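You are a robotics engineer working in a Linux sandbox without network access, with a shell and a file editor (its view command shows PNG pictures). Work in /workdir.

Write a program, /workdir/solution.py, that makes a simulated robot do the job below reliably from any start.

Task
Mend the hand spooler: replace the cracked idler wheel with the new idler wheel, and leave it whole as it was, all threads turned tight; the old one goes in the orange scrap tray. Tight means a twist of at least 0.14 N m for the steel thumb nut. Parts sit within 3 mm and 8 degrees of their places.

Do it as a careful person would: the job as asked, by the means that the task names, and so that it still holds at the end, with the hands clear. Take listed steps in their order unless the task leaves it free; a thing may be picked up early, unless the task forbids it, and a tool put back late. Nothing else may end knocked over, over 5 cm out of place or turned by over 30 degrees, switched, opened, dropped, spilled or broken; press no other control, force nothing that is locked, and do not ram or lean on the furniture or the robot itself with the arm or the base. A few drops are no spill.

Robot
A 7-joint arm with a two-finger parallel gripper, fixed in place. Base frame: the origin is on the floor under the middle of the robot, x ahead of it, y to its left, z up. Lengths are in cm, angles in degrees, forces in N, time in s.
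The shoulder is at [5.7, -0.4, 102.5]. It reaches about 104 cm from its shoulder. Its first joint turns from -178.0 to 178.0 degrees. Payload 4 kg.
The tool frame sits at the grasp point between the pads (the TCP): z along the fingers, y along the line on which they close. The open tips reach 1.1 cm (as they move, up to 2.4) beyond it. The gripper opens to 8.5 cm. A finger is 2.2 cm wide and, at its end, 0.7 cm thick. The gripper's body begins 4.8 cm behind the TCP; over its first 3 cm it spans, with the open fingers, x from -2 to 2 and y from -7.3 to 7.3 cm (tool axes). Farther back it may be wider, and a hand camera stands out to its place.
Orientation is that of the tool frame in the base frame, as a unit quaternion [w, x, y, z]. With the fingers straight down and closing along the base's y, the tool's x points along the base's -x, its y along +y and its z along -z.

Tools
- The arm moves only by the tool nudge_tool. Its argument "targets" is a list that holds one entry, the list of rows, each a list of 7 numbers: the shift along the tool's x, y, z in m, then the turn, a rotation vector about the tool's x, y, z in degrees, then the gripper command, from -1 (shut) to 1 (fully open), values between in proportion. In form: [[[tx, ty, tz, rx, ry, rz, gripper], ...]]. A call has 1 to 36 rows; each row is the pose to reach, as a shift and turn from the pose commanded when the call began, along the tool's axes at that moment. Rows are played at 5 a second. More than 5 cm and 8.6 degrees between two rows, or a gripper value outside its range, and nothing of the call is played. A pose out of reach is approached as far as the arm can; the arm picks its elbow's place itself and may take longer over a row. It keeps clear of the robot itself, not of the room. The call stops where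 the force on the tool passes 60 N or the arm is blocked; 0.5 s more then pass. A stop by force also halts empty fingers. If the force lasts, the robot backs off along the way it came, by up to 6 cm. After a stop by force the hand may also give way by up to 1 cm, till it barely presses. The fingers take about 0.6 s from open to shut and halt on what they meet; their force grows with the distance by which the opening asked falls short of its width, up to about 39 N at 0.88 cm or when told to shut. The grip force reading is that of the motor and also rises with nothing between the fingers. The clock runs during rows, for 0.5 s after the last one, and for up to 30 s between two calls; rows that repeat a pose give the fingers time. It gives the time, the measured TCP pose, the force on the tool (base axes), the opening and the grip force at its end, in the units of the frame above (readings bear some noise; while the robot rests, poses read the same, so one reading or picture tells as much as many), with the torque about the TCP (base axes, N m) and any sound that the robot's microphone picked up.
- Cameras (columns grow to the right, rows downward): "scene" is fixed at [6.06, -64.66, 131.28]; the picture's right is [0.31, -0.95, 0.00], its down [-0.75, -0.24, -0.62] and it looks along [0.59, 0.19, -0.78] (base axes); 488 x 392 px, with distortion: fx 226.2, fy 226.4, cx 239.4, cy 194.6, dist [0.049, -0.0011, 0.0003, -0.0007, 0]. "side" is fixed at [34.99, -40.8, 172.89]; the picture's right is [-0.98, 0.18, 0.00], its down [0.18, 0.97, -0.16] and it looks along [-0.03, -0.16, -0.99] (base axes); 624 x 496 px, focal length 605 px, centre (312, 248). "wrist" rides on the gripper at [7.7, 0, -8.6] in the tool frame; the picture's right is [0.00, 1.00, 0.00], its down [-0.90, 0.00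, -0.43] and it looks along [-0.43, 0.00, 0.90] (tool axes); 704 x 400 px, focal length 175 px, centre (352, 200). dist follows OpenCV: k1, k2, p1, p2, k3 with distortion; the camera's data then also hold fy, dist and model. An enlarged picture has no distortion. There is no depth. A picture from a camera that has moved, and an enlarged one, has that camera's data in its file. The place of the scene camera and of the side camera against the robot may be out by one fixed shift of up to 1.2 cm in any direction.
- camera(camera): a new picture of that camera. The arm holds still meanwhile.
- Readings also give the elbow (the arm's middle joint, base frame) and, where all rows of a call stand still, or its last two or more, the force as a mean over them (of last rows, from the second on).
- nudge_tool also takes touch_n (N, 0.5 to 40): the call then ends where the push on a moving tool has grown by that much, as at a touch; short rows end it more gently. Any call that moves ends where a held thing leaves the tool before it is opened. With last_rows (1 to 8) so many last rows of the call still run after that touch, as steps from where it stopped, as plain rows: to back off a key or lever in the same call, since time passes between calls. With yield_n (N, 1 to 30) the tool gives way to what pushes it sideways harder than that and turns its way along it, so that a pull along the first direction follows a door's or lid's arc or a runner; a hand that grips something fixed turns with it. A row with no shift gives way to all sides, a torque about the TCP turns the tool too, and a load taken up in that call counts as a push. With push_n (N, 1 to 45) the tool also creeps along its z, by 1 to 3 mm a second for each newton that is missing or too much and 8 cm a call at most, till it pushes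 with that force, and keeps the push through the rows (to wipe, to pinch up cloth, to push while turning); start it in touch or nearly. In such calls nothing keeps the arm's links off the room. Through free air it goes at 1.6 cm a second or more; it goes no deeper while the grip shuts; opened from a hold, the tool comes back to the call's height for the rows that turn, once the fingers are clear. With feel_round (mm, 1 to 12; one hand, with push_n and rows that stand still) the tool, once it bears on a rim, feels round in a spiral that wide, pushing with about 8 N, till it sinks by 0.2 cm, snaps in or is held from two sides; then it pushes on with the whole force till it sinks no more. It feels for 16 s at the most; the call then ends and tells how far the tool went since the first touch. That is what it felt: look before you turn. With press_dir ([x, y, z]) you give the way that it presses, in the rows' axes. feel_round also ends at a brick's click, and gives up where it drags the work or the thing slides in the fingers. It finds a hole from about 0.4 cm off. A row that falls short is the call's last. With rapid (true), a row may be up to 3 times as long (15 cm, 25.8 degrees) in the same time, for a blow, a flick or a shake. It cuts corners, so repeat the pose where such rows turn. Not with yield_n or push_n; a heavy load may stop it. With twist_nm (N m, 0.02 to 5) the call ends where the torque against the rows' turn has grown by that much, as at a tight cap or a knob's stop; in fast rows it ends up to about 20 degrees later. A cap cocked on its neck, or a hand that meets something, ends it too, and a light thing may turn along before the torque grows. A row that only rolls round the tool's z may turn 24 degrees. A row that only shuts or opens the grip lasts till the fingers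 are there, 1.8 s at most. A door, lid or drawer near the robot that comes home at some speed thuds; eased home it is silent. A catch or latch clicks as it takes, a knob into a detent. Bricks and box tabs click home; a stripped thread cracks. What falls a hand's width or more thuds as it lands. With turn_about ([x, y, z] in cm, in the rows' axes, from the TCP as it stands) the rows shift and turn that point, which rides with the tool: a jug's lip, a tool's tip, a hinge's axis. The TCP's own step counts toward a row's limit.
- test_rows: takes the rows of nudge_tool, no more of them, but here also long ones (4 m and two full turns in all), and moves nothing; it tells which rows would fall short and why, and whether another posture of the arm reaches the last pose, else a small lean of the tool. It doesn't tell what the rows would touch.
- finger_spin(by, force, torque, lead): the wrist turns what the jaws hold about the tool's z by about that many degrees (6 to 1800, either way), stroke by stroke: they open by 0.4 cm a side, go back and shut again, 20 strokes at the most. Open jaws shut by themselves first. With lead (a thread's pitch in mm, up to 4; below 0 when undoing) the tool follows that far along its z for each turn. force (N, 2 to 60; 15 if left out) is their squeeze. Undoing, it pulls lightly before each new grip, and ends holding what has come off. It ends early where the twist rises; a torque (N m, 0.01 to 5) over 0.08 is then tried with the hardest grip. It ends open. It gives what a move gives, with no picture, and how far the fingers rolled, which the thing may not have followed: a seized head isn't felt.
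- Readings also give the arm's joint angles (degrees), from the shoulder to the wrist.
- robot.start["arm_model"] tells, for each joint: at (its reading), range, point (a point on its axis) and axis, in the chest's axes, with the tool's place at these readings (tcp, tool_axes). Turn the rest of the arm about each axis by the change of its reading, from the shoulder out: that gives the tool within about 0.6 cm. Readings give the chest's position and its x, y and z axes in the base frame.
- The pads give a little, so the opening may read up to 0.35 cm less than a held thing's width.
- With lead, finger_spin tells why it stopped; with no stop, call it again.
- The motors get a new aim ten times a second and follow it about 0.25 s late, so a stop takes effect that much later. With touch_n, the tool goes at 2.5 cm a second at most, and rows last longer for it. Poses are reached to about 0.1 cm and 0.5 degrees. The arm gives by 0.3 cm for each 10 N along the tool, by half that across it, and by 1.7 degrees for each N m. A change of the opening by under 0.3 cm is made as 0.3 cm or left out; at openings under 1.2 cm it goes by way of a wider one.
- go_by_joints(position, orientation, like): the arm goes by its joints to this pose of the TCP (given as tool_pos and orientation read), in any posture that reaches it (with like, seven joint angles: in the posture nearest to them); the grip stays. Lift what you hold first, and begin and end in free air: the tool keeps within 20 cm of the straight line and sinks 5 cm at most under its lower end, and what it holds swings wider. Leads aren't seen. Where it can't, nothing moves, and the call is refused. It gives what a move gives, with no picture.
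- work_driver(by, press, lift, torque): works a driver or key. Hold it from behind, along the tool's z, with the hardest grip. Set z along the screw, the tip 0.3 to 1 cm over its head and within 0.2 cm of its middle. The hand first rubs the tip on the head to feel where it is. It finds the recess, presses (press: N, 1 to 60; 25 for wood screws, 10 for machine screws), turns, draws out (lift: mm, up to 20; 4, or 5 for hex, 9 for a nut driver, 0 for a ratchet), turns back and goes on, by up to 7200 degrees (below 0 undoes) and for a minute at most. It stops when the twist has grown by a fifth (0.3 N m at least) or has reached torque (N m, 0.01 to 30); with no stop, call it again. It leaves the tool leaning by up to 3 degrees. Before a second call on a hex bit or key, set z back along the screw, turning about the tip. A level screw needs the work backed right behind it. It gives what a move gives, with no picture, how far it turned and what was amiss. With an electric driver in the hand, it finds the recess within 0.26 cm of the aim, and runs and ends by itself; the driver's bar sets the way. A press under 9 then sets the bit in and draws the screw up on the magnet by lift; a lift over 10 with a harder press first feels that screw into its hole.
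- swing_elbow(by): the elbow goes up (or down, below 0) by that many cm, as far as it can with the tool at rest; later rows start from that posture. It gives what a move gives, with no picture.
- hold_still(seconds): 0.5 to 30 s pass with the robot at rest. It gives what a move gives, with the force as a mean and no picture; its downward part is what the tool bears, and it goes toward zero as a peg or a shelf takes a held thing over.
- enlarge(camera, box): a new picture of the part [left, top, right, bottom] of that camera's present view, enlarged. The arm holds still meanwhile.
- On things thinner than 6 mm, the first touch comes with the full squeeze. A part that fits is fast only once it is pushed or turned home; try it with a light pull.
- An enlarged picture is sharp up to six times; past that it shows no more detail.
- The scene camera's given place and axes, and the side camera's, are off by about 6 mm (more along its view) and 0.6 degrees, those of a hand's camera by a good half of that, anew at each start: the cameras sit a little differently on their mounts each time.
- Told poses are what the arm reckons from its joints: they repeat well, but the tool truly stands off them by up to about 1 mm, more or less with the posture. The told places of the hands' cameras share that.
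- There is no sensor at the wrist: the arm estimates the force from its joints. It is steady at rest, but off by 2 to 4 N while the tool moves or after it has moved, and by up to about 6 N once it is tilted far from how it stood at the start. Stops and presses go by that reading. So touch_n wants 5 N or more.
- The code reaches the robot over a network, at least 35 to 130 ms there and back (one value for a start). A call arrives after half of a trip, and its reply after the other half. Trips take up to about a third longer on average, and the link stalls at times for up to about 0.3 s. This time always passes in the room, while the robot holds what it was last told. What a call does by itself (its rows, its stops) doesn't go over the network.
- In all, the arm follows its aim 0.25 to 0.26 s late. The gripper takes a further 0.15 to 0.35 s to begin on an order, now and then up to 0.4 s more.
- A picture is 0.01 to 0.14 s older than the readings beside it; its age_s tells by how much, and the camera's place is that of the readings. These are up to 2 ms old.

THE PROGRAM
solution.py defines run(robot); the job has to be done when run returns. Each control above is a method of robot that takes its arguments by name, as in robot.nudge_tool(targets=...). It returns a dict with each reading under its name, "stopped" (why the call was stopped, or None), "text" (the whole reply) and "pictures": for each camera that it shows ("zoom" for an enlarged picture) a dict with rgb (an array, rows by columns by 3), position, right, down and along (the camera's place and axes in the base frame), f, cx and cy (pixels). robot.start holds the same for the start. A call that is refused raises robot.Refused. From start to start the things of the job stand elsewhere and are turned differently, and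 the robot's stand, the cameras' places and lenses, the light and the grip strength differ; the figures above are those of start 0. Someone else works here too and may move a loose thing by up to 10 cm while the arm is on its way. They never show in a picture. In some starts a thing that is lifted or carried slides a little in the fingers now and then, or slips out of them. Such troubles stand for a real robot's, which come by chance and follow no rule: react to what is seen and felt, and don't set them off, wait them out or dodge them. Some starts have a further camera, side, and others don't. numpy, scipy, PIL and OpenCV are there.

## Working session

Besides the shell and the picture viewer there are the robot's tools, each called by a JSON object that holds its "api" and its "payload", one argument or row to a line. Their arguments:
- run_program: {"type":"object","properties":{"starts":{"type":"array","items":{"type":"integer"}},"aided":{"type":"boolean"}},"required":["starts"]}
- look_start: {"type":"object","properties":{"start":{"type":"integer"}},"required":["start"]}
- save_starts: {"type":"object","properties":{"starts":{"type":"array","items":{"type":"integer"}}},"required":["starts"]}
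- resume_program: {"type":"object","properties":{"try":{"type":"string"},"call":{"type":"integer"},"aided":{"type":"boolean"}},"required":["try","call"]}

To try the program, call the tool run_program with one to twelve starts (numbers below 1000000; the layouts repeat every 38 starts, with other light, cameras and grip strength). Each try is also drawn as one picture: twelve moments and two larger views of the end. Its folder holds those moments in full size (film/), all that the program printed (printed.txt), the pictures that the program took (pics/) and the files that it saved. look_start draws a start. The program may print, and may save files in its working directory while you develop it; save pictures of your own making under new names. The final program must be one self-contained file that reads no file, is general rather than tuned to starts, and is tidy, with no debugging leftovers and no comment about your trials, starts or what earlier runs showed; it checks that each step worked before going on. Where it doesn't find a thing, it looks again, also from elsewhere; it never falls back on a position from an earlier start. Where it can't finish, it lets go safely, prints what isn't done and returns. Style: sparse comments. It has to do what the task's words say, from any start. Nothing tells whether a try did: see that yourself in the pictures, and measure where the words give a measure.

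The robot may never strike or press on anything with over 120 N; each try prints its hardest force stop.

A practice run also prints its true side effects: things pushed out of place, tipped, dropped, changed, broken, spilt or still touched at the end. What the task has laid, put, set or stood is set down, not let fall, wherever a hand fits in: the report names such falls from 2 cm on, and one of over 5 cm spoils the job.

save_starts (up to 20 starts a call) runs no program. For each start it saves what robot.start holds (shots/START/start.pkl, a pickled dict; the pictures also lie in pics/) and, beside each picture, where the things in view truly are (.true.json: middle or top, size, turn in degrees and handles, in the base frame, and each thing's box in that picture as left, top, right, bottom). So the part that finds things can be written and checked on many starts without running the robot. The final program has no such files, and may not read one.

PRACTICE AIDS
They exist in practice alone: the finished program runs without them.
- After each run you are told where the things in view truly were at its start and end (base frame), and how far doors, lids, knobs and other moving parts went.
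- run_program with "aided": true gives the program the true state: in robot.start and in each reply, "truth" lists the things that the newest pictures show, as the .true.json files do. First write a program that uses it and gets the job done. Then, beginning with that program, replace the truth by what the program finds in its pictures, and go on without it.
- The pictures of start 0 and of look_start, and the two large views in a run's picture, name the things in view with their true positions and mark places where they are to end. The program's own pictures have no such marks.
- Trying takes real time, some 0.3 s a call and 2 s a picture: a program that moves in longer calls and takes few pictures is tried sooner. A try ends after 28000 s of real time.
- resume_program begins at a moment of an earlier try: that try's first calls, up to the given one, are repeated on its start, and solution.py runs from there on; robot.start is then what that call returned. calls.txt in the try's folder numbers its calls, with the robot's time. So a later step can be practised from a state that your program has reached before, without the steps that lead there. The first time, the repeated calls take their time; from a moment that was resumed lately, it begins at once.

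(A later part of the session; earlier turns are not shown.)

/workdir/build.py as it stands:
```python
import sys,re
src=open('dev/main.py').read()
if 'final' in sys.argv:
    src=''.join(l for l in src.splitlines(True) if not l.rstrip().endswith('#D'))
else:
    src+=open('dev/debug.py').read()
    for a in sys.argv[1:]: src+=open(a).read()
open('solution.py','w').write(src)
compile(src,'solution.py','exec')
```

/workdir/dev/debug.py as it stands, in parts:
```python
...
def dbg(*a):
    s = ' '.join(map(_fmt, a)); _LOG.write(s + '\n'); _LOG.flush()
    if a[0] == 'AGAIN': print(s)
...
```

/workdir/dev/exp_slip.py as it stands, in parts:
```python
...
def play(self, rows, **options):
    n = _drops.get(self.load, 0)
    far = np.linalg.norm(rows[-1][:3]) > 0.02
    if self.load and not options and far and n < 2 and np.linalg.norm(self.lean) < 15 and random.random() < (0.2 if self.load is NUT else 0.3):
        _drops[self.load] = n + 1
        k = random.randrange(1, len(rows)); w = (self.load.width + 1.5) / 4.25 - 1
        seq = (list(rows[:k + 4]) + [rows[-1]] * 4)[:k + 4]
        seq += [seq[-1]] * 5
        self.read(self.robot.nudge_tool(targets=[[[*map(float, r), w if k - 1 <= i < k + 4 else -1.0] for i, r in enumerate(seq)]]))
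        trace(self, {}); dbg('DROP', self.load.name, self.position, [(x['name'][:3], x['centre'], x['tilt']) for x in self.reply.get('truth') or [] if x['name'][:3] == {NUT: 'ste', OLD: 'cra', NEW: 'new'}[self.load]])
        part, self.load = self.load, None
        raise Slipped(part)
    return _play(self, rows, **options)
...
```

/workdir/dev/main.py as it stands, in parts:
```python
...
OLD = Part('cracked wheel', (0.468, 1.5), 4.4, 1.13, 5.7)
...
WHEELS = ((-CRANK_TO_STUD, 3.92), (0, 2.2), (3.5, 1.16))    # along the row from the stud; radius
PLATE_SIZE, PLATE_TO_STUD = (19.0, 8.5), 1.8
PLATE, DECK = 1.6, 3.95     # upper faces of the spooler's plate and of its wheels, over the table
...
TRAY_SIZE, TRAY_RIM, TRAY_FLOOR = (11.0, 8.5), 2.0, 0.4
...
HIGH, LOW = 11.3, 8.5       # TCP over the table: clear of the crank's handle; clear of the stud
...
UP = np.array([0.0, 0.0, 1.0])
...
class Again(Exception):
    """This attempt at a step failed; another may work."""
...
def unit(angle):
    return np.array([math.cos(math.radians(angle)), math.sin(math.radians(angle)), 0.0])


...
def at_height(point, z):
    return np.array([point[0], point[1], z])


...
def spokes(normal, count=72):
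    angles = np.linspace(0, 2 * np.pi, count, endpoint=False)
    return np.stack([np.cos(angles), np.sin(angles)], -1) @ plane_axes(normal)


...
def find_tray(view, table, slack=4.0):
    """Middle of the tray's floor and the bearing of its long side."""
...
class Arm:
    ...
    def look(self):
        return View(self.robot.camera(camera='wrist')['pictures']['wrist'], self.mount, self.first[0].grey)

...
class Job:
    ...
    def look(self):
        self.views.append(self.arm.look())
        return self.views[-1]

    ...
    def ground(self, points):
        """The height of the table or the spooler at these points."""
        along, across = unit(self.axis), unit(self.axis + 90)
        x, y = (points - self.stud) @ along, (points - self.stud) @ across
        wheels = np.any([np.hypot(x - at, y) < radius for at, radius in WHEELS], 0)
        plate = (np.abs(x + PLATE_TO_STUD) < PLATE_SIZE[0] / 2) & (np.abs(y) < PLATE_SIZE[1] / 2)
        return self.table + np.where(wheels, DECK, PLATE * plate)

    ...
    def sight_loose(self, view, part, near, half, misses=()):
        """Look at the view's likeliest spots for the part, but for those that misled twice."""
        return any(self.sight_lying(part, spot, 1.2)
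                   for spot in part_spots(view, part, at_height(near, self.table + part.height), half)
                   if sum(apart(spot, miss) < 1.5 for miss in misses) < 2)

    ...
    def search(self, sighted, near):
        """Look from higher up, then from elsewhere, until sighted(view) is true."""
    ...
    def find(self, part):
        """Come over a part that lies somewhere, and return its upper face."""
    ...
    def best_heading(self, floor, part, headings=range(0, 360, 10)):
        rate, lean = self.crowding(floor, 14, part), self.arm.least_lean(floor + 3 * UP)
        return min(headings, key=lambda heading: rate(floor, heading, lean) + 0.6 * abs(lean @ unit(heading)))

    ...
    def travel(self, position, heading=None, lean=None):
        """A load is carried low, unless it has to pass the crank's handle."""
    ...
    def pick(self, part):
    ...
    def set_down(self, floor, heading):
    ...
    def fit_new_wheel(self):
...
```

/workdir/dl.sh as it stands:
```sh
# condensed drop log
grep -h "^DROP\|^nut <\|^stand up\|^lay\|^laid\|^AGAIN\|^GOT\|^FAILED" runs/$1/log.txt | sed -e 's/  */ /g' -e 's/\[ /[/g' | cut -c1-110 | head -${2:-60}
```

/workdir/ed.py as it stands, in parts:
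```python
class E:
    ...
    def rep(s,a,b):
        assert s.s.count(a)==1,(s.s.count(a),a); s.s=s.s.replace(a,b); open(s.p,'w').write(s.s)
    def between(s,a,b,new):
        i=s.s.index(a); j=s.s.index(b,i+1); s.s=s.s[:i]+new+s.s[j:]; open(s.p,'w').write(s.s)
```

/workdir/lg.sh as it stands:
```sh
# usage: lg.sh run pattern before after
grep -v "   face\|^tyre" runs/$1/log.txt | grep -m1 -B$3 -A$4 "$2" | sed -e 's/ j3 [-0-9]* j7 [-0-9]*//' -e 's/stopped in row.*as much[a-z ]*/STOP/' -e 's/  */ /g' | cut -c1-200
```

```bash
cd /workdir && sed -i "s/x\['tilt'\]/x.get('tilt')/" dev/exp_slip.py && python3 build.py dev/exp_slip.py && tail -20 solution.py | cut -c1-200 && ls runs | tail -5
```

```text
def show(name, busy, cell):
    im = np.repeat((busy * 255).astype(np.uint8)[..., None], 3, 2); cv2.circle(im, (int(cell[1]), int(cell[0])), 5, (0, 0, 255), -1)
    _N[0] += 1; cv2.imwrite(f'{name}{_N[0]}.png', im)

import random
_play = Arm.play; _drops = {}
def play(self, rows, **options):
    n = _drops.get(self.load, 0)
    far = np.linalg.norm(rows[-1][:3]) > 0.02
    if self.load and not options and far and n < 2 and np.linalg.norm(self.lean) < 15 and random.random() < (0.2 if self.load is NUT else 0.3):
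        _drops[self.load] = n + 1
        k = random.randrange(1, len(rows)); w = (self.load.width + 1.5) / 4.25 - 1
        seq = (list(rows[:k + 4]) + [rows[-1]] * 4)[:k + 4]
        seq += [seq[-1]] * 5
        self.read(self.robot.nudge_tool(targets=[[[*map(float, r), w if k - 1 <= i < k + 4 else -1.0] for i, r in enumerate(seq)]]))
        trace(self, {}); dbg('DROP', self.load.name, self.position, [(x['name'][:3], x['centre'], x.get('tilt')) for x in self.reply.get('truth') or [] if x['name'][:3] == {NUT: 'ste', OLD: 'cra', NEW
        part, self.load = self.load, None
        raise Slipped(part)
    return _play(self, rows, **options)
Arm.play = play
021_start22
021_start23
021_start24
021_start36
021_start37
```

{"api": "run_program", "payload": {
  "starts": [36,37,0,22,23,24],
  "aided": true
}}

```text
start 36: the program ran to its end; ended at 676 s after 221 calls; force stops 0; side effects: none; picture: runs/022_start36/film.png
truly, at the start (base frame, cm): hand spooler middle [21.2, -63.0, 76.4], turned -166.0 degrees; new idler wheel middle [-1.2, -58.0, 74.6], turned -18.0 degrees; steel thumb nut middle [19.5, -63.4, 78.9], turned -166.0 degrees; cracked idler wheel middle [19.5, -63.4, 77.4], turned -166.0 degrees; tray top [15.0, -44.7, 74.4], turned -132.0 degrees; orange scrap tray middle [15.0, -44.7, 75.0], turned -132.0 degrees; crank wheel middle [25.7, -61.8, 77.4], turned to 0.0 degrees (shut 0.0, open 360.0); bobbin pulley middle [16.1, -64.3, 77.5], turned to 0.0 degrees (shut 0.0, open 360.0)
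truly, at the end (base frame, cm): hand spooler middle [21.2, -63.0, 76.4], turned -166.0 degrees; new idler wheel middle [19.4, -63.4, 77.4], turned -174.0 degrees; steel thumb nut middle [19.5, -63.4, 78.9], turned 176.0 degrees; cracked idler wheel middle [15.0, -44.6, 75.0], turned 138.0 degrees; tray top [15.0, -44.7, 74.4], turned -132.0 degrees; bobbin pulley middle [16.1, -64.3, 77.5], turned to -0.0 degrees (shut 0.0, open 360.0); crank wheel middle [25.7, -61.8, 77.4], turned to -0.0 degrees (shut 0.0, open 360.0); orange scrap tray middle [15.0, -44.7, 75.0], turned -132.0 degrees; hand spooler leaflet middle [23.9, -87.1, 87.3], turned -169.0 degrees; lace roof middle [-23.5, -58.7, 77.3], turned -90.0 degrees
truly, parts that move: crank wheel turns from 0 (shut) to 360 (open) degrees: 0 at the start, 0 to 0 on the way, -0 at the end; bobbin pulley turns from 0 (shut) to 360 (open) degrees: 0 at the start, 0 to 0 on the way, -0 at the end
AGAIN the thumb nut slipped out of the fingers
AGAIN the thumb nut slipped out of the fingers
The spooler is mended.

start 37: the program ran to its end; ended at 855 s after 282 calls; force stops 0; side effects: none; picture: runs/022_start37/film.png
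truly, at the start (base frame, cm): hand spooler middle [62.4, -38.9, 76.4], turned -114.0 degrees; new idler wheel middle [40.6, -48.6, 74.6], turned -124.0 degrees; steel thumb nut middle [61.7, -40.5, 78.9], turned -114.0 degrees; cracked idler wheel middle [61.7, -40.5, 77.4], turned -114.0 degrees; tray top [76.9, -20.3, 74.4], turned -135.0 degrees
truly, at the end (base frame, cm): hand spooler middle [62.4, -38.9, 76.4], turned -115.0 degrees; new idler wheel middle [61.6, -40.6, 77.4], turned 151.0 degrees; steel thumb nut middle [61.6, -40.5, 78.9], turned 54.0 degrees; cracked idler wheel middle [77.0, -20.2, 75.0], turned 149.0 degrees; tray top [76.9, -20.3, 74.4], turned -135.0 degrees; bobbin pulley middle [60.2, -43.7, 77.5], turned to 0.0 degrees (shut 0.0, open 360.0); crank wheel middle [64.3, -34.7, 77.4], turned to -0.0 degrees (shut 0.0, open 360.0); hand spooler leaflet middle [79.0, -59.0, 87.3], turned -118.0 degrees; orange scrap tray middle [76.9, -20.3, 75.0], turned -135.0 degrees; lace roof middle [39.0, -65.2, 77.3], turned -45.0 degrees; lace spire middle [28.8, -55.7, 78.9], turned -135.0 degrees
truly, parts that move: crank wheel turns from 0 (shut) to 360 (open) degrees: 0 at the start, 0 to 0 on the way, -0 at the end; bobbin pulley turns from 0 (shut) to 360 (open) degrees: 0 at the start, 0 to 0 on the way, 0 at the end
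AGAIN the thumb nut slipped out of the fingers
AGAIN the thumb nut slipped out of the fingers
AGAIN the cracked wheel slipped out of the fingers
AGAIN the cracked wheel slipped out of the fingers
The spooler is mended.

start 0: the program ran to its end; ended at 831 s after 295 calls; force stops 0; side effects: none; picture: runs/022_start0/film.png
truly, at the start (base frame, cm): hand spooler middle [28.4, -61.9, 76.4], turned -120.0 degrees; new idler wheel middle [11.8, -49.4, 74.6], turned -13.0 degrees; steel thumb nut middle [27.5, -63.4, 78.9], turned -120.0 degrees; cracked idler wheel middle [27.5, -63.4, 77.4], turned -120.0 degrees; tray top [50.0, -58.7, 74.4], turned 180.0 degrees; crank wheel middle [30.7, -57.9, 77.4], turned to 0.0 degrees (shut 0.0, open 360.0); orange scrap tray middle [50.0, -58.7, 75.0], turned 180.0 degrees; bobbin pulley middle [25.8, -66.5, 77.5], turned to 0.0 degrees (shut 0.0, open 360.0)
truly, at the end (base frame, cm): hand spooler middle [28.4, -61.8, 76.4], turned -120.0 degrees; new idler wheel middle [27.5, -63.4, 77.4], turned -163.0 degrees; steel thumb nut middle [27.5, -63.4, 78.9], turned 142.0 degrees; cracked idler wheel middle [50.6, -58.6, 75.0], turned -133.0 degrees; tray top [50.6, -58.6, 74.4], turned 177.0 degrees; bobbin pulley middle [25.8, -66.4, 77.5], turned to -0.0 degrees (shut 0.0, open 360.0); crank wheel middle [30.7, -57.9, 77.4], turned to 0.0 degrees (shut 0.0, open 360.0); orange scrap tray middle [50.6, -58.6, 75.0], turned 177.0 degrees; hand spooler leaflet middle [36.1, -91.1, 87.3], turned 166.0 degrees; lace roof middle [-8.5, -63.7, 77.3], turned -90.0 degrees; lace spire middle [-9.0, -49.7, 78.9], turned 180.0 degrees
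truly, parts that move: crank wheel turns from 0 (shut) to 360 (open) degrees: 0 at the start, 0 to 0 on the way, 0 at the end; bobbin pulley turns from 0 (shut) to 360 (open) degrees: 0 at the start, 0 to 0 on the way, -0 at the end
AGAIN the cracked wheel slipped out of the fingers
AGAIN the fingers met something at the cracked wheel
AGAIN the fingers met something at the cracked wheel
AGAIN the cracked wheel slipped out of the fingers
AGAIN the thumb nut slipped out of the fingers
AGAIN the thumb nut sticks on the stud
The spooler is mended.

start 22: the program ran to its end; ended at 697 s after 218 calls; force stops 0; side effects: none; picture: runs/022_start22/film.png
truly, at the start (base frame, cm): hand spooler middle [11.3, -62.6, 76.4], turned 176.0 degrees; new idler wheel middle [11.7, -45.0, 74.6], turned 87.0 degrees; steel thumb nut middle [9.5, -62.5, 78.9], turned 176.0 degrees; cracked idler wheel middle [9.5, -62.5, 77.4], turned 176.0 degrees; tray top [30.0, -58.7, 74.4], turned 180.0 degrees; crank wheel middle [15.9, -63.0, 77.4], turned to 0.0 degrees (shut 0.0, open 360.0); orange scrap tray middle [30.0, -58.7, 75.0], turned 180.0 degrees; bobbin pulley middle [6.0, -62.3, 77.5], turned to 0.0 degrees (shut 0.0, open 360.0)
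truly, at the end (base frame, cm): hand spooler middle [11.3, -62.6, 76.4], turned 176.0 degrees; new idler wheel middle [9.5, -62.4, 77.4], turned -16.0 degrees; steel thumb nut middle [9.5, -62.5, 78.9], turned -64.0 degrees; cracked idler wheel middle [30.0, -58.7, 75.0], turned -90.0 degrees; tray top [30.0, -58.7, 74.4], turned -180.0 degrees; bobbin pulley middle [6.1, -62.2, 77.5], turned to -0.0 degrees (shut 0.0, open 360.0); crank wheel middle [15.9, -62.9, 77.4], turned to -0.0 degrees (shut 0.0, open 360.0); orange scrap tray middle [30.0, -58.7, 75.0], turned -180.0 degrees; hand spooler leaflet middle [7.3, -89.1, 87.3], turned -179.0 degrees; lace roof middle [-28.5, -63.7, 77.3], turned -90.0 degrees; lace spire middle [-29.0, -49.7, 78.9], turned 180.0 degrees
truly, parts that move: crank wheel turns from 0 (shut) to 360 (open) degrees: 0 at the start, 0 to 0 on the way, -0 at the end; bobbin pulley turns from 0 (shut) to 360 (open) degrees: 0 at the start, 0 to 0 on the way, -0 at the end
AGAIN the new wheel slipped out of the fingers
AGAIN the new wheel slipped out of the fingers
The spooler is mended.

start 23: the program ran to its end; ended at 838 s after 295 calls; force stops 0; side effects: none; picture: runs/022_start23/film.png
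truly, at the start (base frame, cm): hand spooler middle [19.3, -57.0, 76.4], turned -149.0 degrees; new idler wheel middle [-1.2, -59.6, 74.6], turned -161.0 degrees; steel thumb nut middle [17.7, -57.9, 78.9], turned -149.0 degrees; cracked idler wheel middle [17.7, -57.9, 77.4], turned -149.0 degrees; tray top [45.0, -58.7, 74.4], turned 180.0 degrees; lace spire middle [-14.0, -49.7, 78.9], turned 180.0 degrees; lace fence middle [-26.0, -46.9, 76.8], turned -180.0 degrees; lace fence middle [-26.0, -50.7, 76.8], turned -180.0 degrees; lace fence middle [-26.0, -54.5, 76.8], turned -180.0 degrees; tall lace wall middle [-26.0, -62.2, 81.1], turned -180.0 degrees; lace fence middle [-26.0, -58.3, 76.8], turned -180.0 degrees; lace roof middle [-13.5, -63.7, 77.3], turned -90.0 degrees; tall lace wall middle [-26.0, -66.0, 81.1], turned -180.0 degrees; narrow panel holder middle [-26.0, -60.2, 74.9], turned 180.0 degrees
truly, at the end (base frame, cm): hand spooler middle [19.3, -56.9, 76.4], turned -149.0 degrees; new idler wheel middle [17.7, -57.8, 77.4], turned 81.0 degrees; steel thumb nut middle [17.7, -57.8, 78.9], turned -97.0 degrees; cracked idler wheel middle [44.9, -58.8, 75.0], turned -86.0 degrees; tray top [44.9, -58.8, 74.4], turned -180.0 degrees; bobbin pulley middle [14.7, -59.6, 77.5], turned to 0.0 degrees (shut 0.0, open 360.0); crank wheel middle [23.3, -54.6, 77.4], turned to 0.0 degrees (shut 0.0, open 360.0); hand spooler leaflet middle [27.8, -81.5, 87.3], turned 180.0 degrees; orange scrap tray middle [44.9, -58.8, 75.0], turned -180.0 degrees; lace roof middle [-13.5, -63.7, 77.3], turned -90.0 degrees; lace spire middle [-14.0, -49.7, 78.9], turned 180.0 degrees; tall lace wall middle [-26.0, -62.2, 81.1], turned -180.0 degrees
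truly, parts that move: crank wheel turns from 0 (shut) to 360 (open) degrees: 0 at the start, 0 to 0 on the way, 0 at the end; bobbin pulley turns from 0 (shut) to 360 (open) degrees: 0 at the start, 0 to 0 on the way, 0 at the end
AGAIN the thumb nut slipped out of the fingers
AGAIN the thumb nut slipped out of the fingers
AGAIN the new wheel slipped out of the fingers
AGAIN the new wheel slipped out of the fingers
The spooler is mended.

start 24: the program ran to its end; ended at 694 s after 629 calls; force stops 0; side effects: hw worn on the floor; picture: runs/022_start24/film.png
truly, at the start (base frame, cm): hand spooler middle [50.2, -28.2, 76.4], turned -179.0 degrees; new idler wheel middle [34.7, -40.1, 74.6], turned 158.0 degrees; steel thumb nut middle [48.4, -28.2, 78.9], turned -179.0 degrees; cracked idler wheel middle [48.4, -28.2, 77.4], turned -179.0 degrees; tray top [62.7, -13.2, 74.4], turned -135.0 degrees; orange scrap tray middle [62.7, -13.2, 75.0], turned -135.0 degrees
truly, at the end (base frame, cm): 
truly, parts that move: bobbin pulley turns from 0 (shut) to 360 (open) degrees: 0 at the start, 0 to 0 on the way, -0 at the end; crank wheel turns from 0 (shut) to 360 (open) degrees: 0 at the start, 0 to 0 on the way, 0 at the end
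AGAIN the cracked wheel slipped out of the fingers
Stopped: the cracked wheel was not found. Not done: putting the cracked wheel in the tray, fitting the new wheel, putting the nut back on, tightening the nut.
```

```bash
cd /workdir && bash lg.sh 022_start24 "DROP" 6 30
```

```text
 t329.0 [ 48.5 -28.14 78.74] h-179.5 l0.1 w5.76 F[1.3, 0.7, 1.6] {'touch_n': 8.0} 
 t330.5 [ 48.48 -28.19 78.76] h-179.5 l0.1 w4.39 F[1.5, 0.3, 1.7] cra[ 48.4 -28.2 77.4]t1
 t332.9 [ 48.47 -28.17 81.38] h-179.5 l0.1 w4.39 F[0.8, 0.4, 0.5] {'touch_n': 7} cra*[0.1 0.1 1.4]t1
 t334.0 [ 48.45 -28.2 82.36] h-179.5 l0.1 w4.39 F[1.5, 0.6, 0.0] 
 t335.4 [ 48.44 -28.14 85.28] h-179.5 l0.1 w4.39 F[1.8, 0.3, -0.1] 
 t341.9 [59.07 -9.69 85.3 ] h-44.9 l0.3 w0.0 F[1.0, 0.9, 0.8] ['heard: thud'] cra[93.5 7.3 23.2]t132
DROP cracked wheel [59.07 -9.69 85.3 ] [('cra', [93.5, 7.3, 23.2], 132), ('cra', [54.8, -28.1, 77.4], None)]
AGAIN the cracked wheel slipped out of the fingers
== scrap_old_wheel
 t343.1 [59.01 -9.67 86.27] h-44.9 l0.3 w0.0 F[1.1, 1.6, 0.8] ['heard: thud, thud, thud'] 
sight cracked wheel <[59.07 -9.69 75.08] 0.0d q0.00>
sight cracked wheel <[59.07 -9.69 75.08] 0.0d q0.00>
 t345.9 [54.23 -8.85 92.97] h-10.4 l0.3 w0.0 F[1.8, -1.2, -0.5] 
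sight cracked wheel <[ 45.67 -17.07 72.69] 15.0d q0.36>
sight cracked wheel <[ 42.07 -18.69 67.72] 0.3d q0.69>
sight cracked wheel <[ 34.63 -40.09 74.89] 0.2d q0.97>
sight cracked wheel <[ 34.06 -40.74 74.23] 15.9d q0.53>
sight cracked wheel <[ 40.29 -33.09 71.29] 0.5d q0.57>
sight cracked wheel <[ 41.93 -31.53 73.69] 9.3d q0.55>
sight cracked wheel <[ 47.02 -16.35 75.31] 18.0d q0.43>
sight cracked wheel <[ 45.22 -17.5 73.07] 12.9d q0.00>
sight cracked wheel <[ 57.09 -28.82 75.99] 7.4d q0.45>
sight cracked wheel <[ 57.28 -27.99 77.12] 24.0d q0.51>
sight cracked wheel <[35.87 5.67 75.08] 0.0d q0.00>
sight cracked wheel <[35.87 5.67 75.08] 0.0d q0.00>
 t354.9 [ 59.91 -14.62 92.85] h99.8 l0.5 w0.0 F[0.1, 0.0, 0.6] 
sight cracked wheel <[ 45.52 -17.72 71.98] 24.0d q0.35>
sight cracked wheel <[ 42.91 -19.73 67.87] 0.3d q0.69>
sight cracked wheel <[ 34.55 -40.17 75.07] 0.3d q0.97>
sight cracked wheel <[ 33.9 -41.02 74.31] 15.7d q0.56>
sight cracked wheel <[ 45.89 -17.51 72.7 ] 12.7d q0.42>
sight cracked wheel <[ 42.9 -19.74 67.86] 0.3d q0.69>
sight cracked wheel <[ 41.13 -33.9 71.59] 0.8d q0.57>
sight cracked wheel <[ 42.64 -31.85 74.18] 8.6d q0.56>
sight cracked wheel <[77.94 -3.38 72.08] 20.3d q0.49>
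sight cracked wheel <[78.08 -3.35 71.87] 19.6d q0.50>
sight cracked wheel <[ 58.3 -23.84 76.4 ] 3.7d q0.38>
```

```bash
cd /workdir && grep -v "   face\|^tyre" runs/022_start0/log.txt | grep -n "DROP\|AGAIN" | cut -c1-200; bash lg.sh 022_start0 "DROP" 2 60
```

```text
104:DROP cracked wheel [ 49.94 -58.8   82.58] [('cra', [49.5, -57.4, 75.0], 0), ('cra', [30.7, -57.9, 77.4], None)]
105:AGAIN the cracked wheel slipped out of the fingers
117:AGAIN the fingers met something at the cracked wheel
129:AGAIN the fingers met something at the cracked wheel
143:DROP cracked wheel [ 49.63 -57.43  82.47] [('cra', [50.0, -59.1, 75.0], 0), ('cra', [30.7, -57.9, 77.4], None)]
144:AGAIN the cracked wheel slipped out of the fingers
221:DROP thumb nut [ 27.44 -63.42  82.58] [('ste', [26.6, -63.1, 78.9], 2)]
222:AGAIN the thumb nut slipped out of the fingers
252:AGAIN the thumb nut sticks on the stud
tray [ 49.11 -58.14 74.84] (array([ 49.96, -58.76, 74.45]), 179.87705993652344)
 t373.9 [ 49.94 -58.8 82.58] h-75.0 l5.3 w0.0 F[-1.1, -0.1, -0.2] cra[ 49.5 -57.4 75. ]t0
DROP cracked wheel [ 49.94 -58.8 82.58] [('cra', [49.5, -57.4, 75.0], 0), ('cra', [30.7, -57.9, 77.4], None)]
AGAIN the cracked wheel slipped out of the fingers
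== scrap_old_wheel
 t375.3 [ 49.93 -58.86 85.33] h-75.0 l6.2 w0.0 F[-0.3, -0.5, 0.4] 
 t376.4 [ 49.93 -58.78 86.3 ] h-75.0 l7.3 w0.0 F[-0.4, -0.4, -0.9] 
sight cracked wheel <[ 49.46 -57.41 75.6 ] 0.8d q0.96>
 t381.6 [ 49.49 -57.41 85.39] h159.9 l3.9 w0.0 F[0.6, -0.6, -0.8] 
 t383.2 [ 49.48 -57.42 85.37] h159.9 l3.9 w5.67 F[0.6, -0.5, -0.7] 
 t384.7 [ 49.45 -57.35 79.29] h159.9 l2.6 w5.67 F[-1.0, -0.5, 0.6] 
sight cracked wheel <[ 49.46 -57.38 75.63] 0.4d q0.96>
 t386.1 [ 49.37 -57.32 78.52] h160.0 l2.2 w5.67 F[-0.3, -0.8, -0.5] 
 t387.7 [ 49.44 -57.34 78.08] h160.0 l1.8 w5.67 F[-0.6, 0.5, 0.7] {'touch_n': 8.0} STOP
 t388.9 [ 49.42 -57.38 78.08] h160.0 l1.9 w5.67 F[-1.0, -0.3, 0.8] {'touch_n': 8.0} STOP
AGAIN the fingers met something at the cracked wheel
== scrap_old_wheel
 t390.6 [ 49.39 -57.42 85.37] h160.1 l4.0 w5.67 F[-1.2, -0.8, 0.6] 
 t391.8 [ 49.48 -57.37 86.27] h160.1 l4.6 w5.67 F[-1.1, -1.4, -0.9] 
sight cracked wheel <[ 49.51 -57.46 75.58] 0.1d q0.98>
 t393.6 [ 49.47 -57.45 85.35] h169.8 l3.9 w5.67 F[-1.1, -0.2, -0.6] 
 t394.6 [ 49.47 -57.46 85.36] h169.8 l4.0 w5.67 F[-1.1, -0.2, -0.6] 
 t396.1 [ 49.56 -57.45 79.28] h169.9 l2.5 w5.67 F[-0.8, 0.2, 0.1] 
sight cracked wheel <[ 49.54 -57.46 75.64] 0.4d q0.96>
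 t397.5 [ 49.42 -57.35 78.53] h169.9 l2.7 w5.67 F[0.3, -1.1, 1.0] 
 t399.1 [ 49.46 -57.4 78.08] h169.9 l2.5 w5.67 F[-1.5, 0.4, 1.5] {'touch_n': 8.0} STOP[ 49.7 -57.4 75. ]t0 ora[ 50.2 -58.7 75. ]t0
 t400.4 [ 49.51 -57.43 78.07] h169.9 l2.4 w5.67 F[-1.1, -1.2, 1.6] {'touch_n': 8.0} STOP[ 50.3 -58.9 75. ]t0
AGAIN the fingers met something at the cracked wheel
== scrap_old_wheel
 t402.2 [ 49.44 -57.36 85.31] h169.9 l4.1 w5.67 F[0.3, -1.1, -0.8] 
 t403.3 [ 49.54 -57.44 86.34] h169.9 l4.5 w5.67 F[0.6, -1.0, -1.2] 
sight cracked wheel <[ 49.62 -57.57 75.61] 0.2d q0.99>
 t405.2 [ 49.67 -57.59 85.36] h-179.9 l4.3 w5.67 F[-0.2, -0.1, 0.4] 
 t406.1 [ 49.67 -57.59 85.38] h-179.9 l4.3 w5.67 F[-0.2, -0.1, 0.4] 
 t407.7 [ 49.58 -57.59 79.27] h-179.9 l3.3 w5.67 F[0.2, -0.9, 0.1] 
sight cracked wheel <[ 49.69 -57.57 75.68] 0.4d q0.94>
 t409.0 [ 49.61 -57.45 78.58] h-179.9 l2.4 w5.67 F[-0.5, -0.2, -0.8] 
 t410.7 [ 49.71 -57.56 77.93] h-179.9 l2.4 w5.67 F[-1.1, -0.7, 0.8] {'touch_n': 8.0} STOP[ 49.8 -57.7 75. ]t0
 t411.9 [ 49.6 -57.47 76.99] h-179.9 l2.7 w5.67 F[-1.3, -0.1, -0.7] {'touch_n': 8.0} 
 t417.8 [ 49.6 -57.43 77.04] h-179.9 l2.6 w4.71 F[-1.7, -0.4, 0.1] cra[ 49.9 -57.6 75. ]t1 ora[ 50.4 -59.4 75. ]t0
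 t422.0 [ 49.63 -57.43 82.47] h180.0 l3.6 w0.0 F[-0.8, -0.8, -0.4] cra[ 50. -59.1 75. ]t0 ora[ 50.2 -58.9 75. ]t0
DROP cracked wheel [ 49.63 -57.43 82.47] [('cra', [50.0, -59.1, 75.0], 0), ('cra', [30.7, -57.9, 77.4], None)]
AGAIN the cracked wheel slipped out of the fingers
== scrap_old_wheel
 t423.3 [ 49.61 -57.44 85.38] h-180.0 l4.3 w0.0 F[-0.5, 1.1, -1.5] 
 t424.5 [ 49.7 -57.48 86.32] h-179.9 l4.5 w0.0 F[-0.5, -0.6, 0.6] 
sight cracked wheel <[ 49.88 -59.11 75.6 ] 0.3d q0.98>
 t427.0 [ 49.8 -59.14 85.37] h149.8 l7.0 w0.0 F[0.2, -1.5, -0.5] 
 t428.6 [ 49.8 -59.15 85.4 ] h149.8 l7.0 w5.67 F[0.3, -1.5, -0.5] 
 t430.2 [ 49.95 -59.06 79.26] h150.0 l5.8 w5.67 F[1.0, -0.5, -1.3] 
sight cracked wheel <[ 49.99 -59.1 75.68] 0.3d q0.95>
 t431.6 [ 49.81 -58.9 78.68] h150.0 l5.1 w5.67 F[-1.1, -0.9, 0.3] 
 t433.1 [ 49.93 -59.02 77.19] h150.0 l5.3 w5.73 F[-1.3, -0.1, 3.9] {'touch_n': 8.0} 
 t434.7 [ 49.89 -59.21 77.46] h149.6 l5.4 w4.41 F[-0.9, -0.5, 5.2] cra[ 50. -59.3 75. ]t0 ora[ 50.6 -58.7 75. ]t0
 t436.2 [ 49.9 -59.07 82.09] h150.1 l5.7 w4.41 F[0.2, -1.1, -1.6] cra*[-0. 0.1 2.4]t1
 t437.4 [ 49.89 -59.06 82.48] h150.1 l6.1 w4.41 F[0.3, -0.3, 0.0] 
 t443.2 [ 49.95 -61.61 82.53] h-46.7 l9.8 w4.41 F[-1.1, -1.6, 0.0] cra*[ 0.1 -0. 2.4]t15
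 t448.1 [ 49.93 -63.78 82.64] h89.9 l13.1 w4.41 F[-0.6, -1.4, -0.7] cra*[0. 0.1 2.4]t12
tray [ 49.96 -58.76 74.45] (array([ 50.51, -58.63, 74.45]), 176.8970184326172)
 t449.8 [ 50.49 -58.63 82.53] h101.9 l6.1 w4.41 F[-0.3, -0.4, -0.2] cra*[0. 0.1 2.4]t6
 t451.2 [ 50.55 -58.6 79.02] h101.9 l5.8 w4.41 F[-1.4, 0.1, 0.5] 
in hand [-0.04 0.01 1.78] [-2.93 5.27 0. ] 0.93
 t452.7 [ 50.42 -58.42 78.72] h101.9 l4.6 w4.41 F[-1.1, -1.2, -0.6] cra*[0.1 0.1 2.4]t5
```

```bash
cd /workdir && bash lg.sh 022_start0 "DROP thumb" 2 50 | cut -c1-150
```

```text
 t528.8 [ 23.4 -61.84 82.51] h-42.8 l0.2 w2.52 F[0.6, -1.3, -1.5] 
 t534.6 [ 27.44 -63.42 82.58] h68.8 l0.2 w0.0 F[-1.5, 0.7, -0.6] ste[ 26.6 -63.1 78.9]t2
DROP thumb nut [ 27.44 -63.42 82.58] [('ste', [26.6, -63.1, 78.9], 2)]
AGAIN the thumb nut slipped out of the fingers
== put_nut_on
 t536.0 [ 27.41 -63.4 85.36] h68.8 l0.3 w0.0 F[-0.9, -1.4, -1.9] 
 t537.1 [ 27.51 -63.43 86.34] h68.8 l0.5 w0.0 F[-0.7, -1.1, -0.6] 
nut <[ 26.47 -63.05 79.67] 0.0d q0.66> 0.00
sight thumb nut <[ 26.51 -63.04 79.8 ] 2.5d q0.90>
 t545.6 [ 24.8 -61.94 85.35] h-29.7 l0.2 w0.0 F[-0.1, -0.4, 0.2] 
rims (3.47, 3.92) <[ 30.61 -58.02 78.1 ] 0.0d q0.85>
rims (1.16,) <[ 25.67 -66.44 77.83] 0.0d q0.85>
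stud [-0.08 -0.16 -0.16] 9.78 -0.29
 t547.0 [ 24.92 -61.89 85.39] h-29.7 l0.2 w0.0 F[0.0, -0.8, -0.6] 
rims (3.47, 3.92) <[ 30.62 -58.02 78.1 ] 0.0d q0.86>
rims (1.16,) <[ 25.82 -66.48 78.19] 0.0d q0.76>
stud [0.14 0.2 0.2 ] 9.80 0.16
 t548.4 [ 26.52 -63. 87.8 ] h-29.7 l0.5 w0.0 F[-0.4, 1.0, -0.7] 
nut <[ 26.53 -63. 79.67] 0.0d q0.71> 0.00
sight thumb nut <[ 26.58 -63.03 79.87] 2.7d q0.99>
 t554.1 [ 24.91 -61.92 85.37] h-30.1 l0.2 w0.0 F[0.0, -1.2, -0.9] 
rims (3.47, 3.92) <[ 30.59 -58.02 78.1 ] 0.0d q0.86>
rims (1.16,) <[ 25.65 -66.45 77.8 ] 0.0d q0.89>
stud [ 0.02 -0.22 -0.22] 9.77 -0.10
 t557.9 [ 26.57 -63.03 85.31] h-119.7 l0.0 w0.0 F[-1.5, -0.7, -0.6] 
 t559.4 [ 26.57 -63.03 85.31] h-119.7 l0.0 w3.81 F[-1.5, -0.7, -0.5] 
 t560.6 [ 26.53 -63.03 83.59] h-119.7 l0.1 w3.81 F[-0.9, -0.9, -1.2] 
sight thumb nut <[ 26.52 -63. 79.79] 2.3d q0.98>
 t562.0 [ 26.52 -63.04 82.51] h-119.7 l0.1 w3.81 F[-1.3, -0.9, -0.1] 
 t563.5 [ 26.59 -63.04 80.86] h-119.7 l0.1 w3.81 F[-0.8, -0.8, 0.8] {'touch_n': 8.0} 
 t565.3 [ 26.63 -63.04 80.86] h-119.6 l0.4 w2.49 F[0.6, -1.1, 0.6] ste[ 26.6 -63.1 78.9]t0
 t566.5 [ 26.58 -63. 80.89] h-119.6 l0.5 w2.49 F[-0.4, 0.3, 0.0] {'touch_n': 7} STOP*[ 0.1 -0.1 2. ]t1
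 t567.9 [ 26.56 -62.99 80.89] h-119.6 l0.4 w3.81 F[-0.3, -1.4, 0.0] ste[ 26.5 -63. 78.9]t2
AGAIN the thumb nut sticks on the stud
== put_nut_on
 t569.4 [ 26.55 -62.96 85.38] h-119.6 l0.4 w3.81 F[-0.2, -0.4, -0.2] 
 t570.6 [ 26.63 -63.06 87.85] h-119.6 l0.1 w3.81 F[-0.8, 0.6, -1.9] 
nut <[ 26.36 -63.03 79.82] 22.0d q0.73> -135.00
sight thumb nut <[ 26.39 -63.01 79.81] 2.2d q0.98>
 t578.4 [ 24.9 -61.96 85.32] h-30.0 l0.3 w3.81 F[-0.6, -1.0, 1.0] 
rims (3.47, 3.92) <[ 30.58 -58.01 78.11] 0.0d q0.85>
rims (1.16,) <[ 25.76 -66.43 78.24] 0.0d q0.79>
stud [ 0.04 -0.51 -0.51] 9.79 -0.21
 t579.9 [ 24.83 -61.86 85.42] h-30.0 l0.2 w3.81 F[-0.7, -0.8, -0.8] 
rims (3.47, 3.92) <[ 30.6 -57.97 78.1 ] 0.0d q0.85>
rims (1.16,) <[ 25.77 -66.39 78.2 ] 0.0d q0.79>
stud [-0.4 -0.18 -0.18] 9.79 0.04
 t581.2 [ 26.35 -62.96 87.76] h-30.0 l0.2 w3.81 F[-0.4, -1.2, -1.0] 
nut <[ 26.46 -62.96 79.67] 0.0d q0.71> 0.00
sight thumb nut <[ 26.5 -63.01 79.87] 2.6d q0.99>
 t587.0 [ 24.89 -61.9 85.39] h-30.1 l0.3 w3.81 F[0.7, 0.0, -0.9] 
rims (3.47, 3.92) <[ 30.57 -57.98 78.11] 0.0d q0.85>
rims (1.16,) <[ 25.61 -66.38 77.88] 0.0d q0.80>
```

```bash
cd /workdir && for s in 36 37 22 23; do echo == $s; bash dl.sh 022_start$s 30; grep -h "^shift\|^twist\|^tray" runs/022_start$s/log.txt | tr '\n' ';' | sed 's/  */ /g' | cut -c1-600; echo; done
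```

```text
== 36
nut <[19.51 -63.38 79.6 ] 0.0d q0.64> 0.00
DROP thumb nut [10.89 -65.45 82.73] [('ste', [12.6, -64.8, 76.4], 0)]
AGAIN the thumb nut slipped out of the fingers
nut <[12.55 -64.83 77.25] 0.0d q0.71> 0.00
nut <[12.54 -64.85 77.25] 0.0d q0.77> 0.00
DROP thumb nut [12.57 -64.87 82.53] [('ste', [12.9, -64.1, 76.4], 0)]
AGAIN the thumb nut slipped out of the fingers
nut <[12.94 -64.16 77.25] 0.0d q0.81> 0.00
nut <[12.92 -64.11 77.25] 0.0d q0.79> 0.00
nut <[3.43 -67.03 75.8 ] 22.0d q0.79> -90.00
nut <[19.43 -63.35 79.6 ] 0.0d q0.62> 0.00
tray [ 14.66 -44.73 74.3 ] (array([ 15.03, -44.69, 74.38]), 47.17028045654297);shift 0.05;shift 0.06;twist 0.27 0.21 33.80 [-166.0, 176.0];shift 0.07;twist 0.34 0.23 34.30 [-166.0, 176.0];shift 0.06;twist 0.21 0.25 33.70 [-166.0, 176.0];shift 0.07;

== 37
nut <[61.68 -40.49 79.6 ] 0.0d q0.67> 0.00
DROP thumb nut [51.6 -34.22 82.49] [('ste', [53.6, -37.8, 74.8], 180)]
AGAIN the thumb nut slipped out of the fingers
nut <[53.73 -37.43 74.41] 158.0d q0.44> 45.00
nut <[53.44 -37.73 73.98] 180.0d q0.81> -90.00
nut <[53.54 -37.78 73.98] 180.0d q0.74> -90.00
nut <[53.49 -37.78 73.98] 180.0d q0.74> -90.00
stand up 150.00 [-11. -19.05 0. ] 1.95 (np.float64(53.0), np.float64(105.0))
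lay [57.88 -22.97 73.98] 66.10 53.00 [0.09 -0.01 2.35] 1.76
DROP thumb nut [57.11 -24.78 78.42] [('ste', [58.7, -21.1, 74.8], 180)]
AGAIN the thumb nut slipped out of the fingers
nut <[59.18 -21.99 75.51] 70.0d q0.35> -110.00
nut <[58.59 -21.09 73.98] 180.0d q0.78> -90.00
nut <[58.67 -21.12 73.98] 180.0d q0.71> -90.00
nut <[58.66 -21.08 73.98] 180.0d q0.69> -90.00
stand up 30.00 [-11. 19.05 0. ] 1.63 (np.float64(53.0), np.float64(105.0))
lay [45.88 -37.22 73.98] 31.96 53.00 [0.05 -0.06 2.37] 1.60
laid [-0.07 0.02 0.06]
nut <[43.79 -38.69 75.65] 0.0d q0.79> 0.00
DROP cracked wheel [72.88 -30.04 85.2 ] [('cra', [71.2, -27.3, 74.6], 0), ('cra', [64.3, -34.7, 77.4], None)]
AGAIN the cracked wheel slipped out of the fingers
DROP cracked wheel [71.23 -27.36 82.48] [('cra', [71.5, -27.3, 74.6], 0), ('cra', [64.3, -34.7, 77.4], None)]
AGAIN the cracked wheel slipped out of the fingers
nut <[50.2 -50.22 75.65] 0.0d q0.75> 0.00
nut <[61.58 -40.51 79.6 ] 0.0d q0.71> 0.00
tray [ 75.98 -20.57 74.67] (array([ 76.87, -20.34, 74.38]), 45.11548614501953);shift 0.09;shift 0.08;twist 0.33 0.30 32.50 [-115.0, 54.0];shift 0.06;twist 0.24 0.31 32.80 [-115.0, 54.0];shift 0.08;twist 0.33 0.30 32.50 [-115.0, 54.0];shift 0.06;

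== 22
nut <[9.55 -62.48 79.6 ] 0.0d q0.68> 0.00
DROP new wheel [11.69 -45.03 82.49] [('new', [11.8, -45.0, 74.6], 0)]
AGAIN the new wheel slipped out of the fingers
DROP new wheel [11.73 -44.98 82.49] [('new', [11.7, -44.8, 74.6], 0)]
AGAIN the new wheel slipped out of the fingers
nut <[-5.46 -62.29 75.8 ] 22.0d q0.70> -90.00
nut <[9.5 -62.49 79.75] 22.0d q0.68> -135.00
tray [ 29.33 -58.42 74.52] (array([ 30. , -58.7 , 74.38]), 0.09053520113229752);shift 0.05;shift 0.09;twist 0.28 0.23 41.70 [176.0, -64.0];shift 0.04;twist 0.28 0.26 41.50 [176.0, -64.0];shift 0.03;twist 0.27 0.33 41.80 [176.0, -64.0];shift 0.03;

== 23
nut <[17.67 -57.78 79.55] 0.0d q0.63> 0.00
DROP thumb nut [13.79 -53.25 82.68] []
AGAIN the thumb nut slipped out of the fingers
nut <[10.95 -49.49 75.07] 110.0d q0.29> -50.00
nut <[8.3 -55.86 73.93] 180.0d q0.81> -90.00
nut <[8.37 -55.8 73.93] 180.0d q0.74> -90.00
nut <[8.36 -55.82 73.93] 180.0d q0.75> -90.00
stand up 150.00 [-11. -19.05 0. ] 1.49 (np.float64(53.0), np.float64(105.0))
lay [35.4 -46.02 73.93] 17.59 53.00 [0.04 0.09 2.29] 2.37
DROP thumb nut [35.4 -45.98 82.44] [('ste', [41.8, -42.9, 75.3], 90)]
AGAIN the thumb nut slipped out of the fingers
nut <[31.75 -48.45 75.18] 90.0d q0.23> 18.00
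nut <[26.43 -52.41 76.78] 90.0d q0.50> 114.00
nut <[26.58 -50.56 77.06] 70.0d q0.41> 130.00
nut <[14.28 -59.8 77.35] 22.0d q0.57> -0.00
nut <[42.11 -42.26 75.18] 90.0d q0.52> 54.00
nut <[41.67 -42.69 75.07] 110.0d q0.55> -130.00
nut <[42.27 -41.8 75.46] 70.0d q0.54> 50.00
stand up 40.00 [-14.14 16.85 0. ] 4.84 (np.float64(47.71644054547028), np.float64(0.0))
lay [9.4 -49.52 73.93] 18.95 47.72 [0.03 -0.02 1.76] 1.07
laid [-0.02 -0.02 0.33]
nut <[8.88 -49.7 75.6 ] 0.0d q0.81> 0.00
DROP new wheel [-1.26 -59.41 82.45] [('new', [-1.0, -59.2, 74.6], 0)]
AGAIN the new wheel slipped out of the fingers
DROP new wheel [-1.12 -59.21 82.42] [('new', [-1.0, -59.3, 74.6], 0)]
AGAIN the new wheel slipped out of the fingers
nut <[-0.35 -49.4 75.75] 22.0d q0.77> -45.00
nut <[17.64 -57.82 79.7 ] 22.0d q0.68> -90.00
tray [ 43.7 -57.84 73.9 ] (array([ 44.88, -58.7 , 74.33]), 179.6169662475586);shift 0.11;shift 0.05;twist 0.00 0.15 43.80 [-149.0, -97.0];shift 0.14;twist 0.28 0.16 43.80 [-149.0, -97.0];shift 0.09;twist 0.34 0.25 44.10 [-149.0, -97.0];shift 0.12;twist 0.34 0.15 43.90 [-149.0, -97.0];shift 0.12;
```

```bash
cd /workdir && cp dev/main.py dev/main_v22.py && cat > /tmp/e1.py <<'EOF'
from ed import E
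e = E()
e.between('''    def ground(self, points):''', '''    def sight_loose(''', '''    def ground(self, points):
        """The height of the table, the spooler or the tray's wall at these points."""
        x, y = (points - self.stud) @ unit(self.axis), (points - self.stud) @ unit(self.axis + 90)
        wheels = np.any([np.hypot(x - at, y) < radius for at, radius in WHEELS], 0)
        plate = outside(points, self.stud - PLATE_TO_STUD * unit(self.axis), self.axis, PLATE_SIZE) < 0
        wall = np.abs(outside(points, *self.tray, TRAY_SIZE) + 0.15) < 0.5 if self.tray else False
        return self.table + np.where(wall, TRAY_RIM, np.where(wheels, DECK, PLATE * plate))

    def bears(self, point):
        return np.isclose(self.ground(point + 0.5 * spokes(UP, 8)), point[2]).any()

    def sight_tray(self, view):
        tray = find_tray(view, self.table, 1.8)
        self.tray = tray or self.tray
        return tray is not None

''')
e.rep('''def turned(rotation):''', '''def outside(points, middle, way, size):
    """How far these points lie outside a rectangle; negative within."""
    return (np.abs((points - middle) @ np.array([unit(way), unit(way + 90)]).T) - np.divide(size, 2)).max(-1)


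def turned(rotation):''')
e.rep('''        fingers = [(x, y, back) for x in (-1.1, 0, 1.1) for y, back in ((tip - 0.9, 0), (tip, 0), (tip + 0.7, 2))]
''', '''        fingers = [(x, tip + y, back) for x in (-1.1, 0, 1.1) for y, back in ((-1.6, 0), (-0.8, 0), (0, 0), (0.7, 2))]
''')
e.rep('''            face = self.find(part)
            self.look()
''', '''            face = self.find(part)
            self.sight_tray(self.look())
''')
e.between('''    def scrap_old_wheel(self):''', '''    def fit_new_wheel(''', '''    def tray_heading(self):
        floor, side = self.tray
        return self.best_heading(floor, OLD, [side + way + k for way in (-90, 90) for k in (-15, 0, 15)])

    def scrap_old_wheel(self):
        if self.arm.load is not OLD:
            self.pick(OLD)
        heading = self.tray_heading()
        self.travel(at_height(self.tray[0] - 5 * unit(heading), self.table + LOW), heading)
        if not self.sight_tray(self.look()):
            self.search(self.sight_tray, self.tray[0])
        dbg('tray', self.tray) #D
        self.set_down(self.tray[0], self.tray_heading())
        wheel = self.find(OLD).centre
        dbg('in tray', wheel - self.tray[0]) #D
        if outside(wheel, *self.tray, TRAY_SIZE) > -2.3 or wheel[2] > self.tray[0][2] + OLD.height + 0.6:
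            raise Again('the cracked wheel does not lie in the tray')

''')
EOF
cat ed.py; python3 /tmp/e1.py 2>&1 || (cd /workdir && PYTHONPATH=. python3 /tmp/e1.py); grep -n "def sight_loose\|def fit_new_wheel\|def sight_tray\|def outside" dev/main.py; python3 build.py
```

```text
class E:
    def __init__(s,p='dev/main.py'): s.p=p; s.s=open(p).read()
    def rep(s,a,b):
        assert s.s.count(a)==1,(s.s.count(a),a); s.s=s.s.replace(a,b); open(s.p,'w').write(s.s)
    def between(s,a,b,new):
        i=s.s.index(a); j=s.s.index(b,i+1); s.s=s.s[:i]+new+s.s[j:]; open(s.p,'w').write(s.s)
81:def outside(points, middle, way, size):
618:    def sight_tray(self, view):
623:    def sight_loose(self, view, part, near, half, misses=()):
1062:    def fit_new_wheel(self):
```

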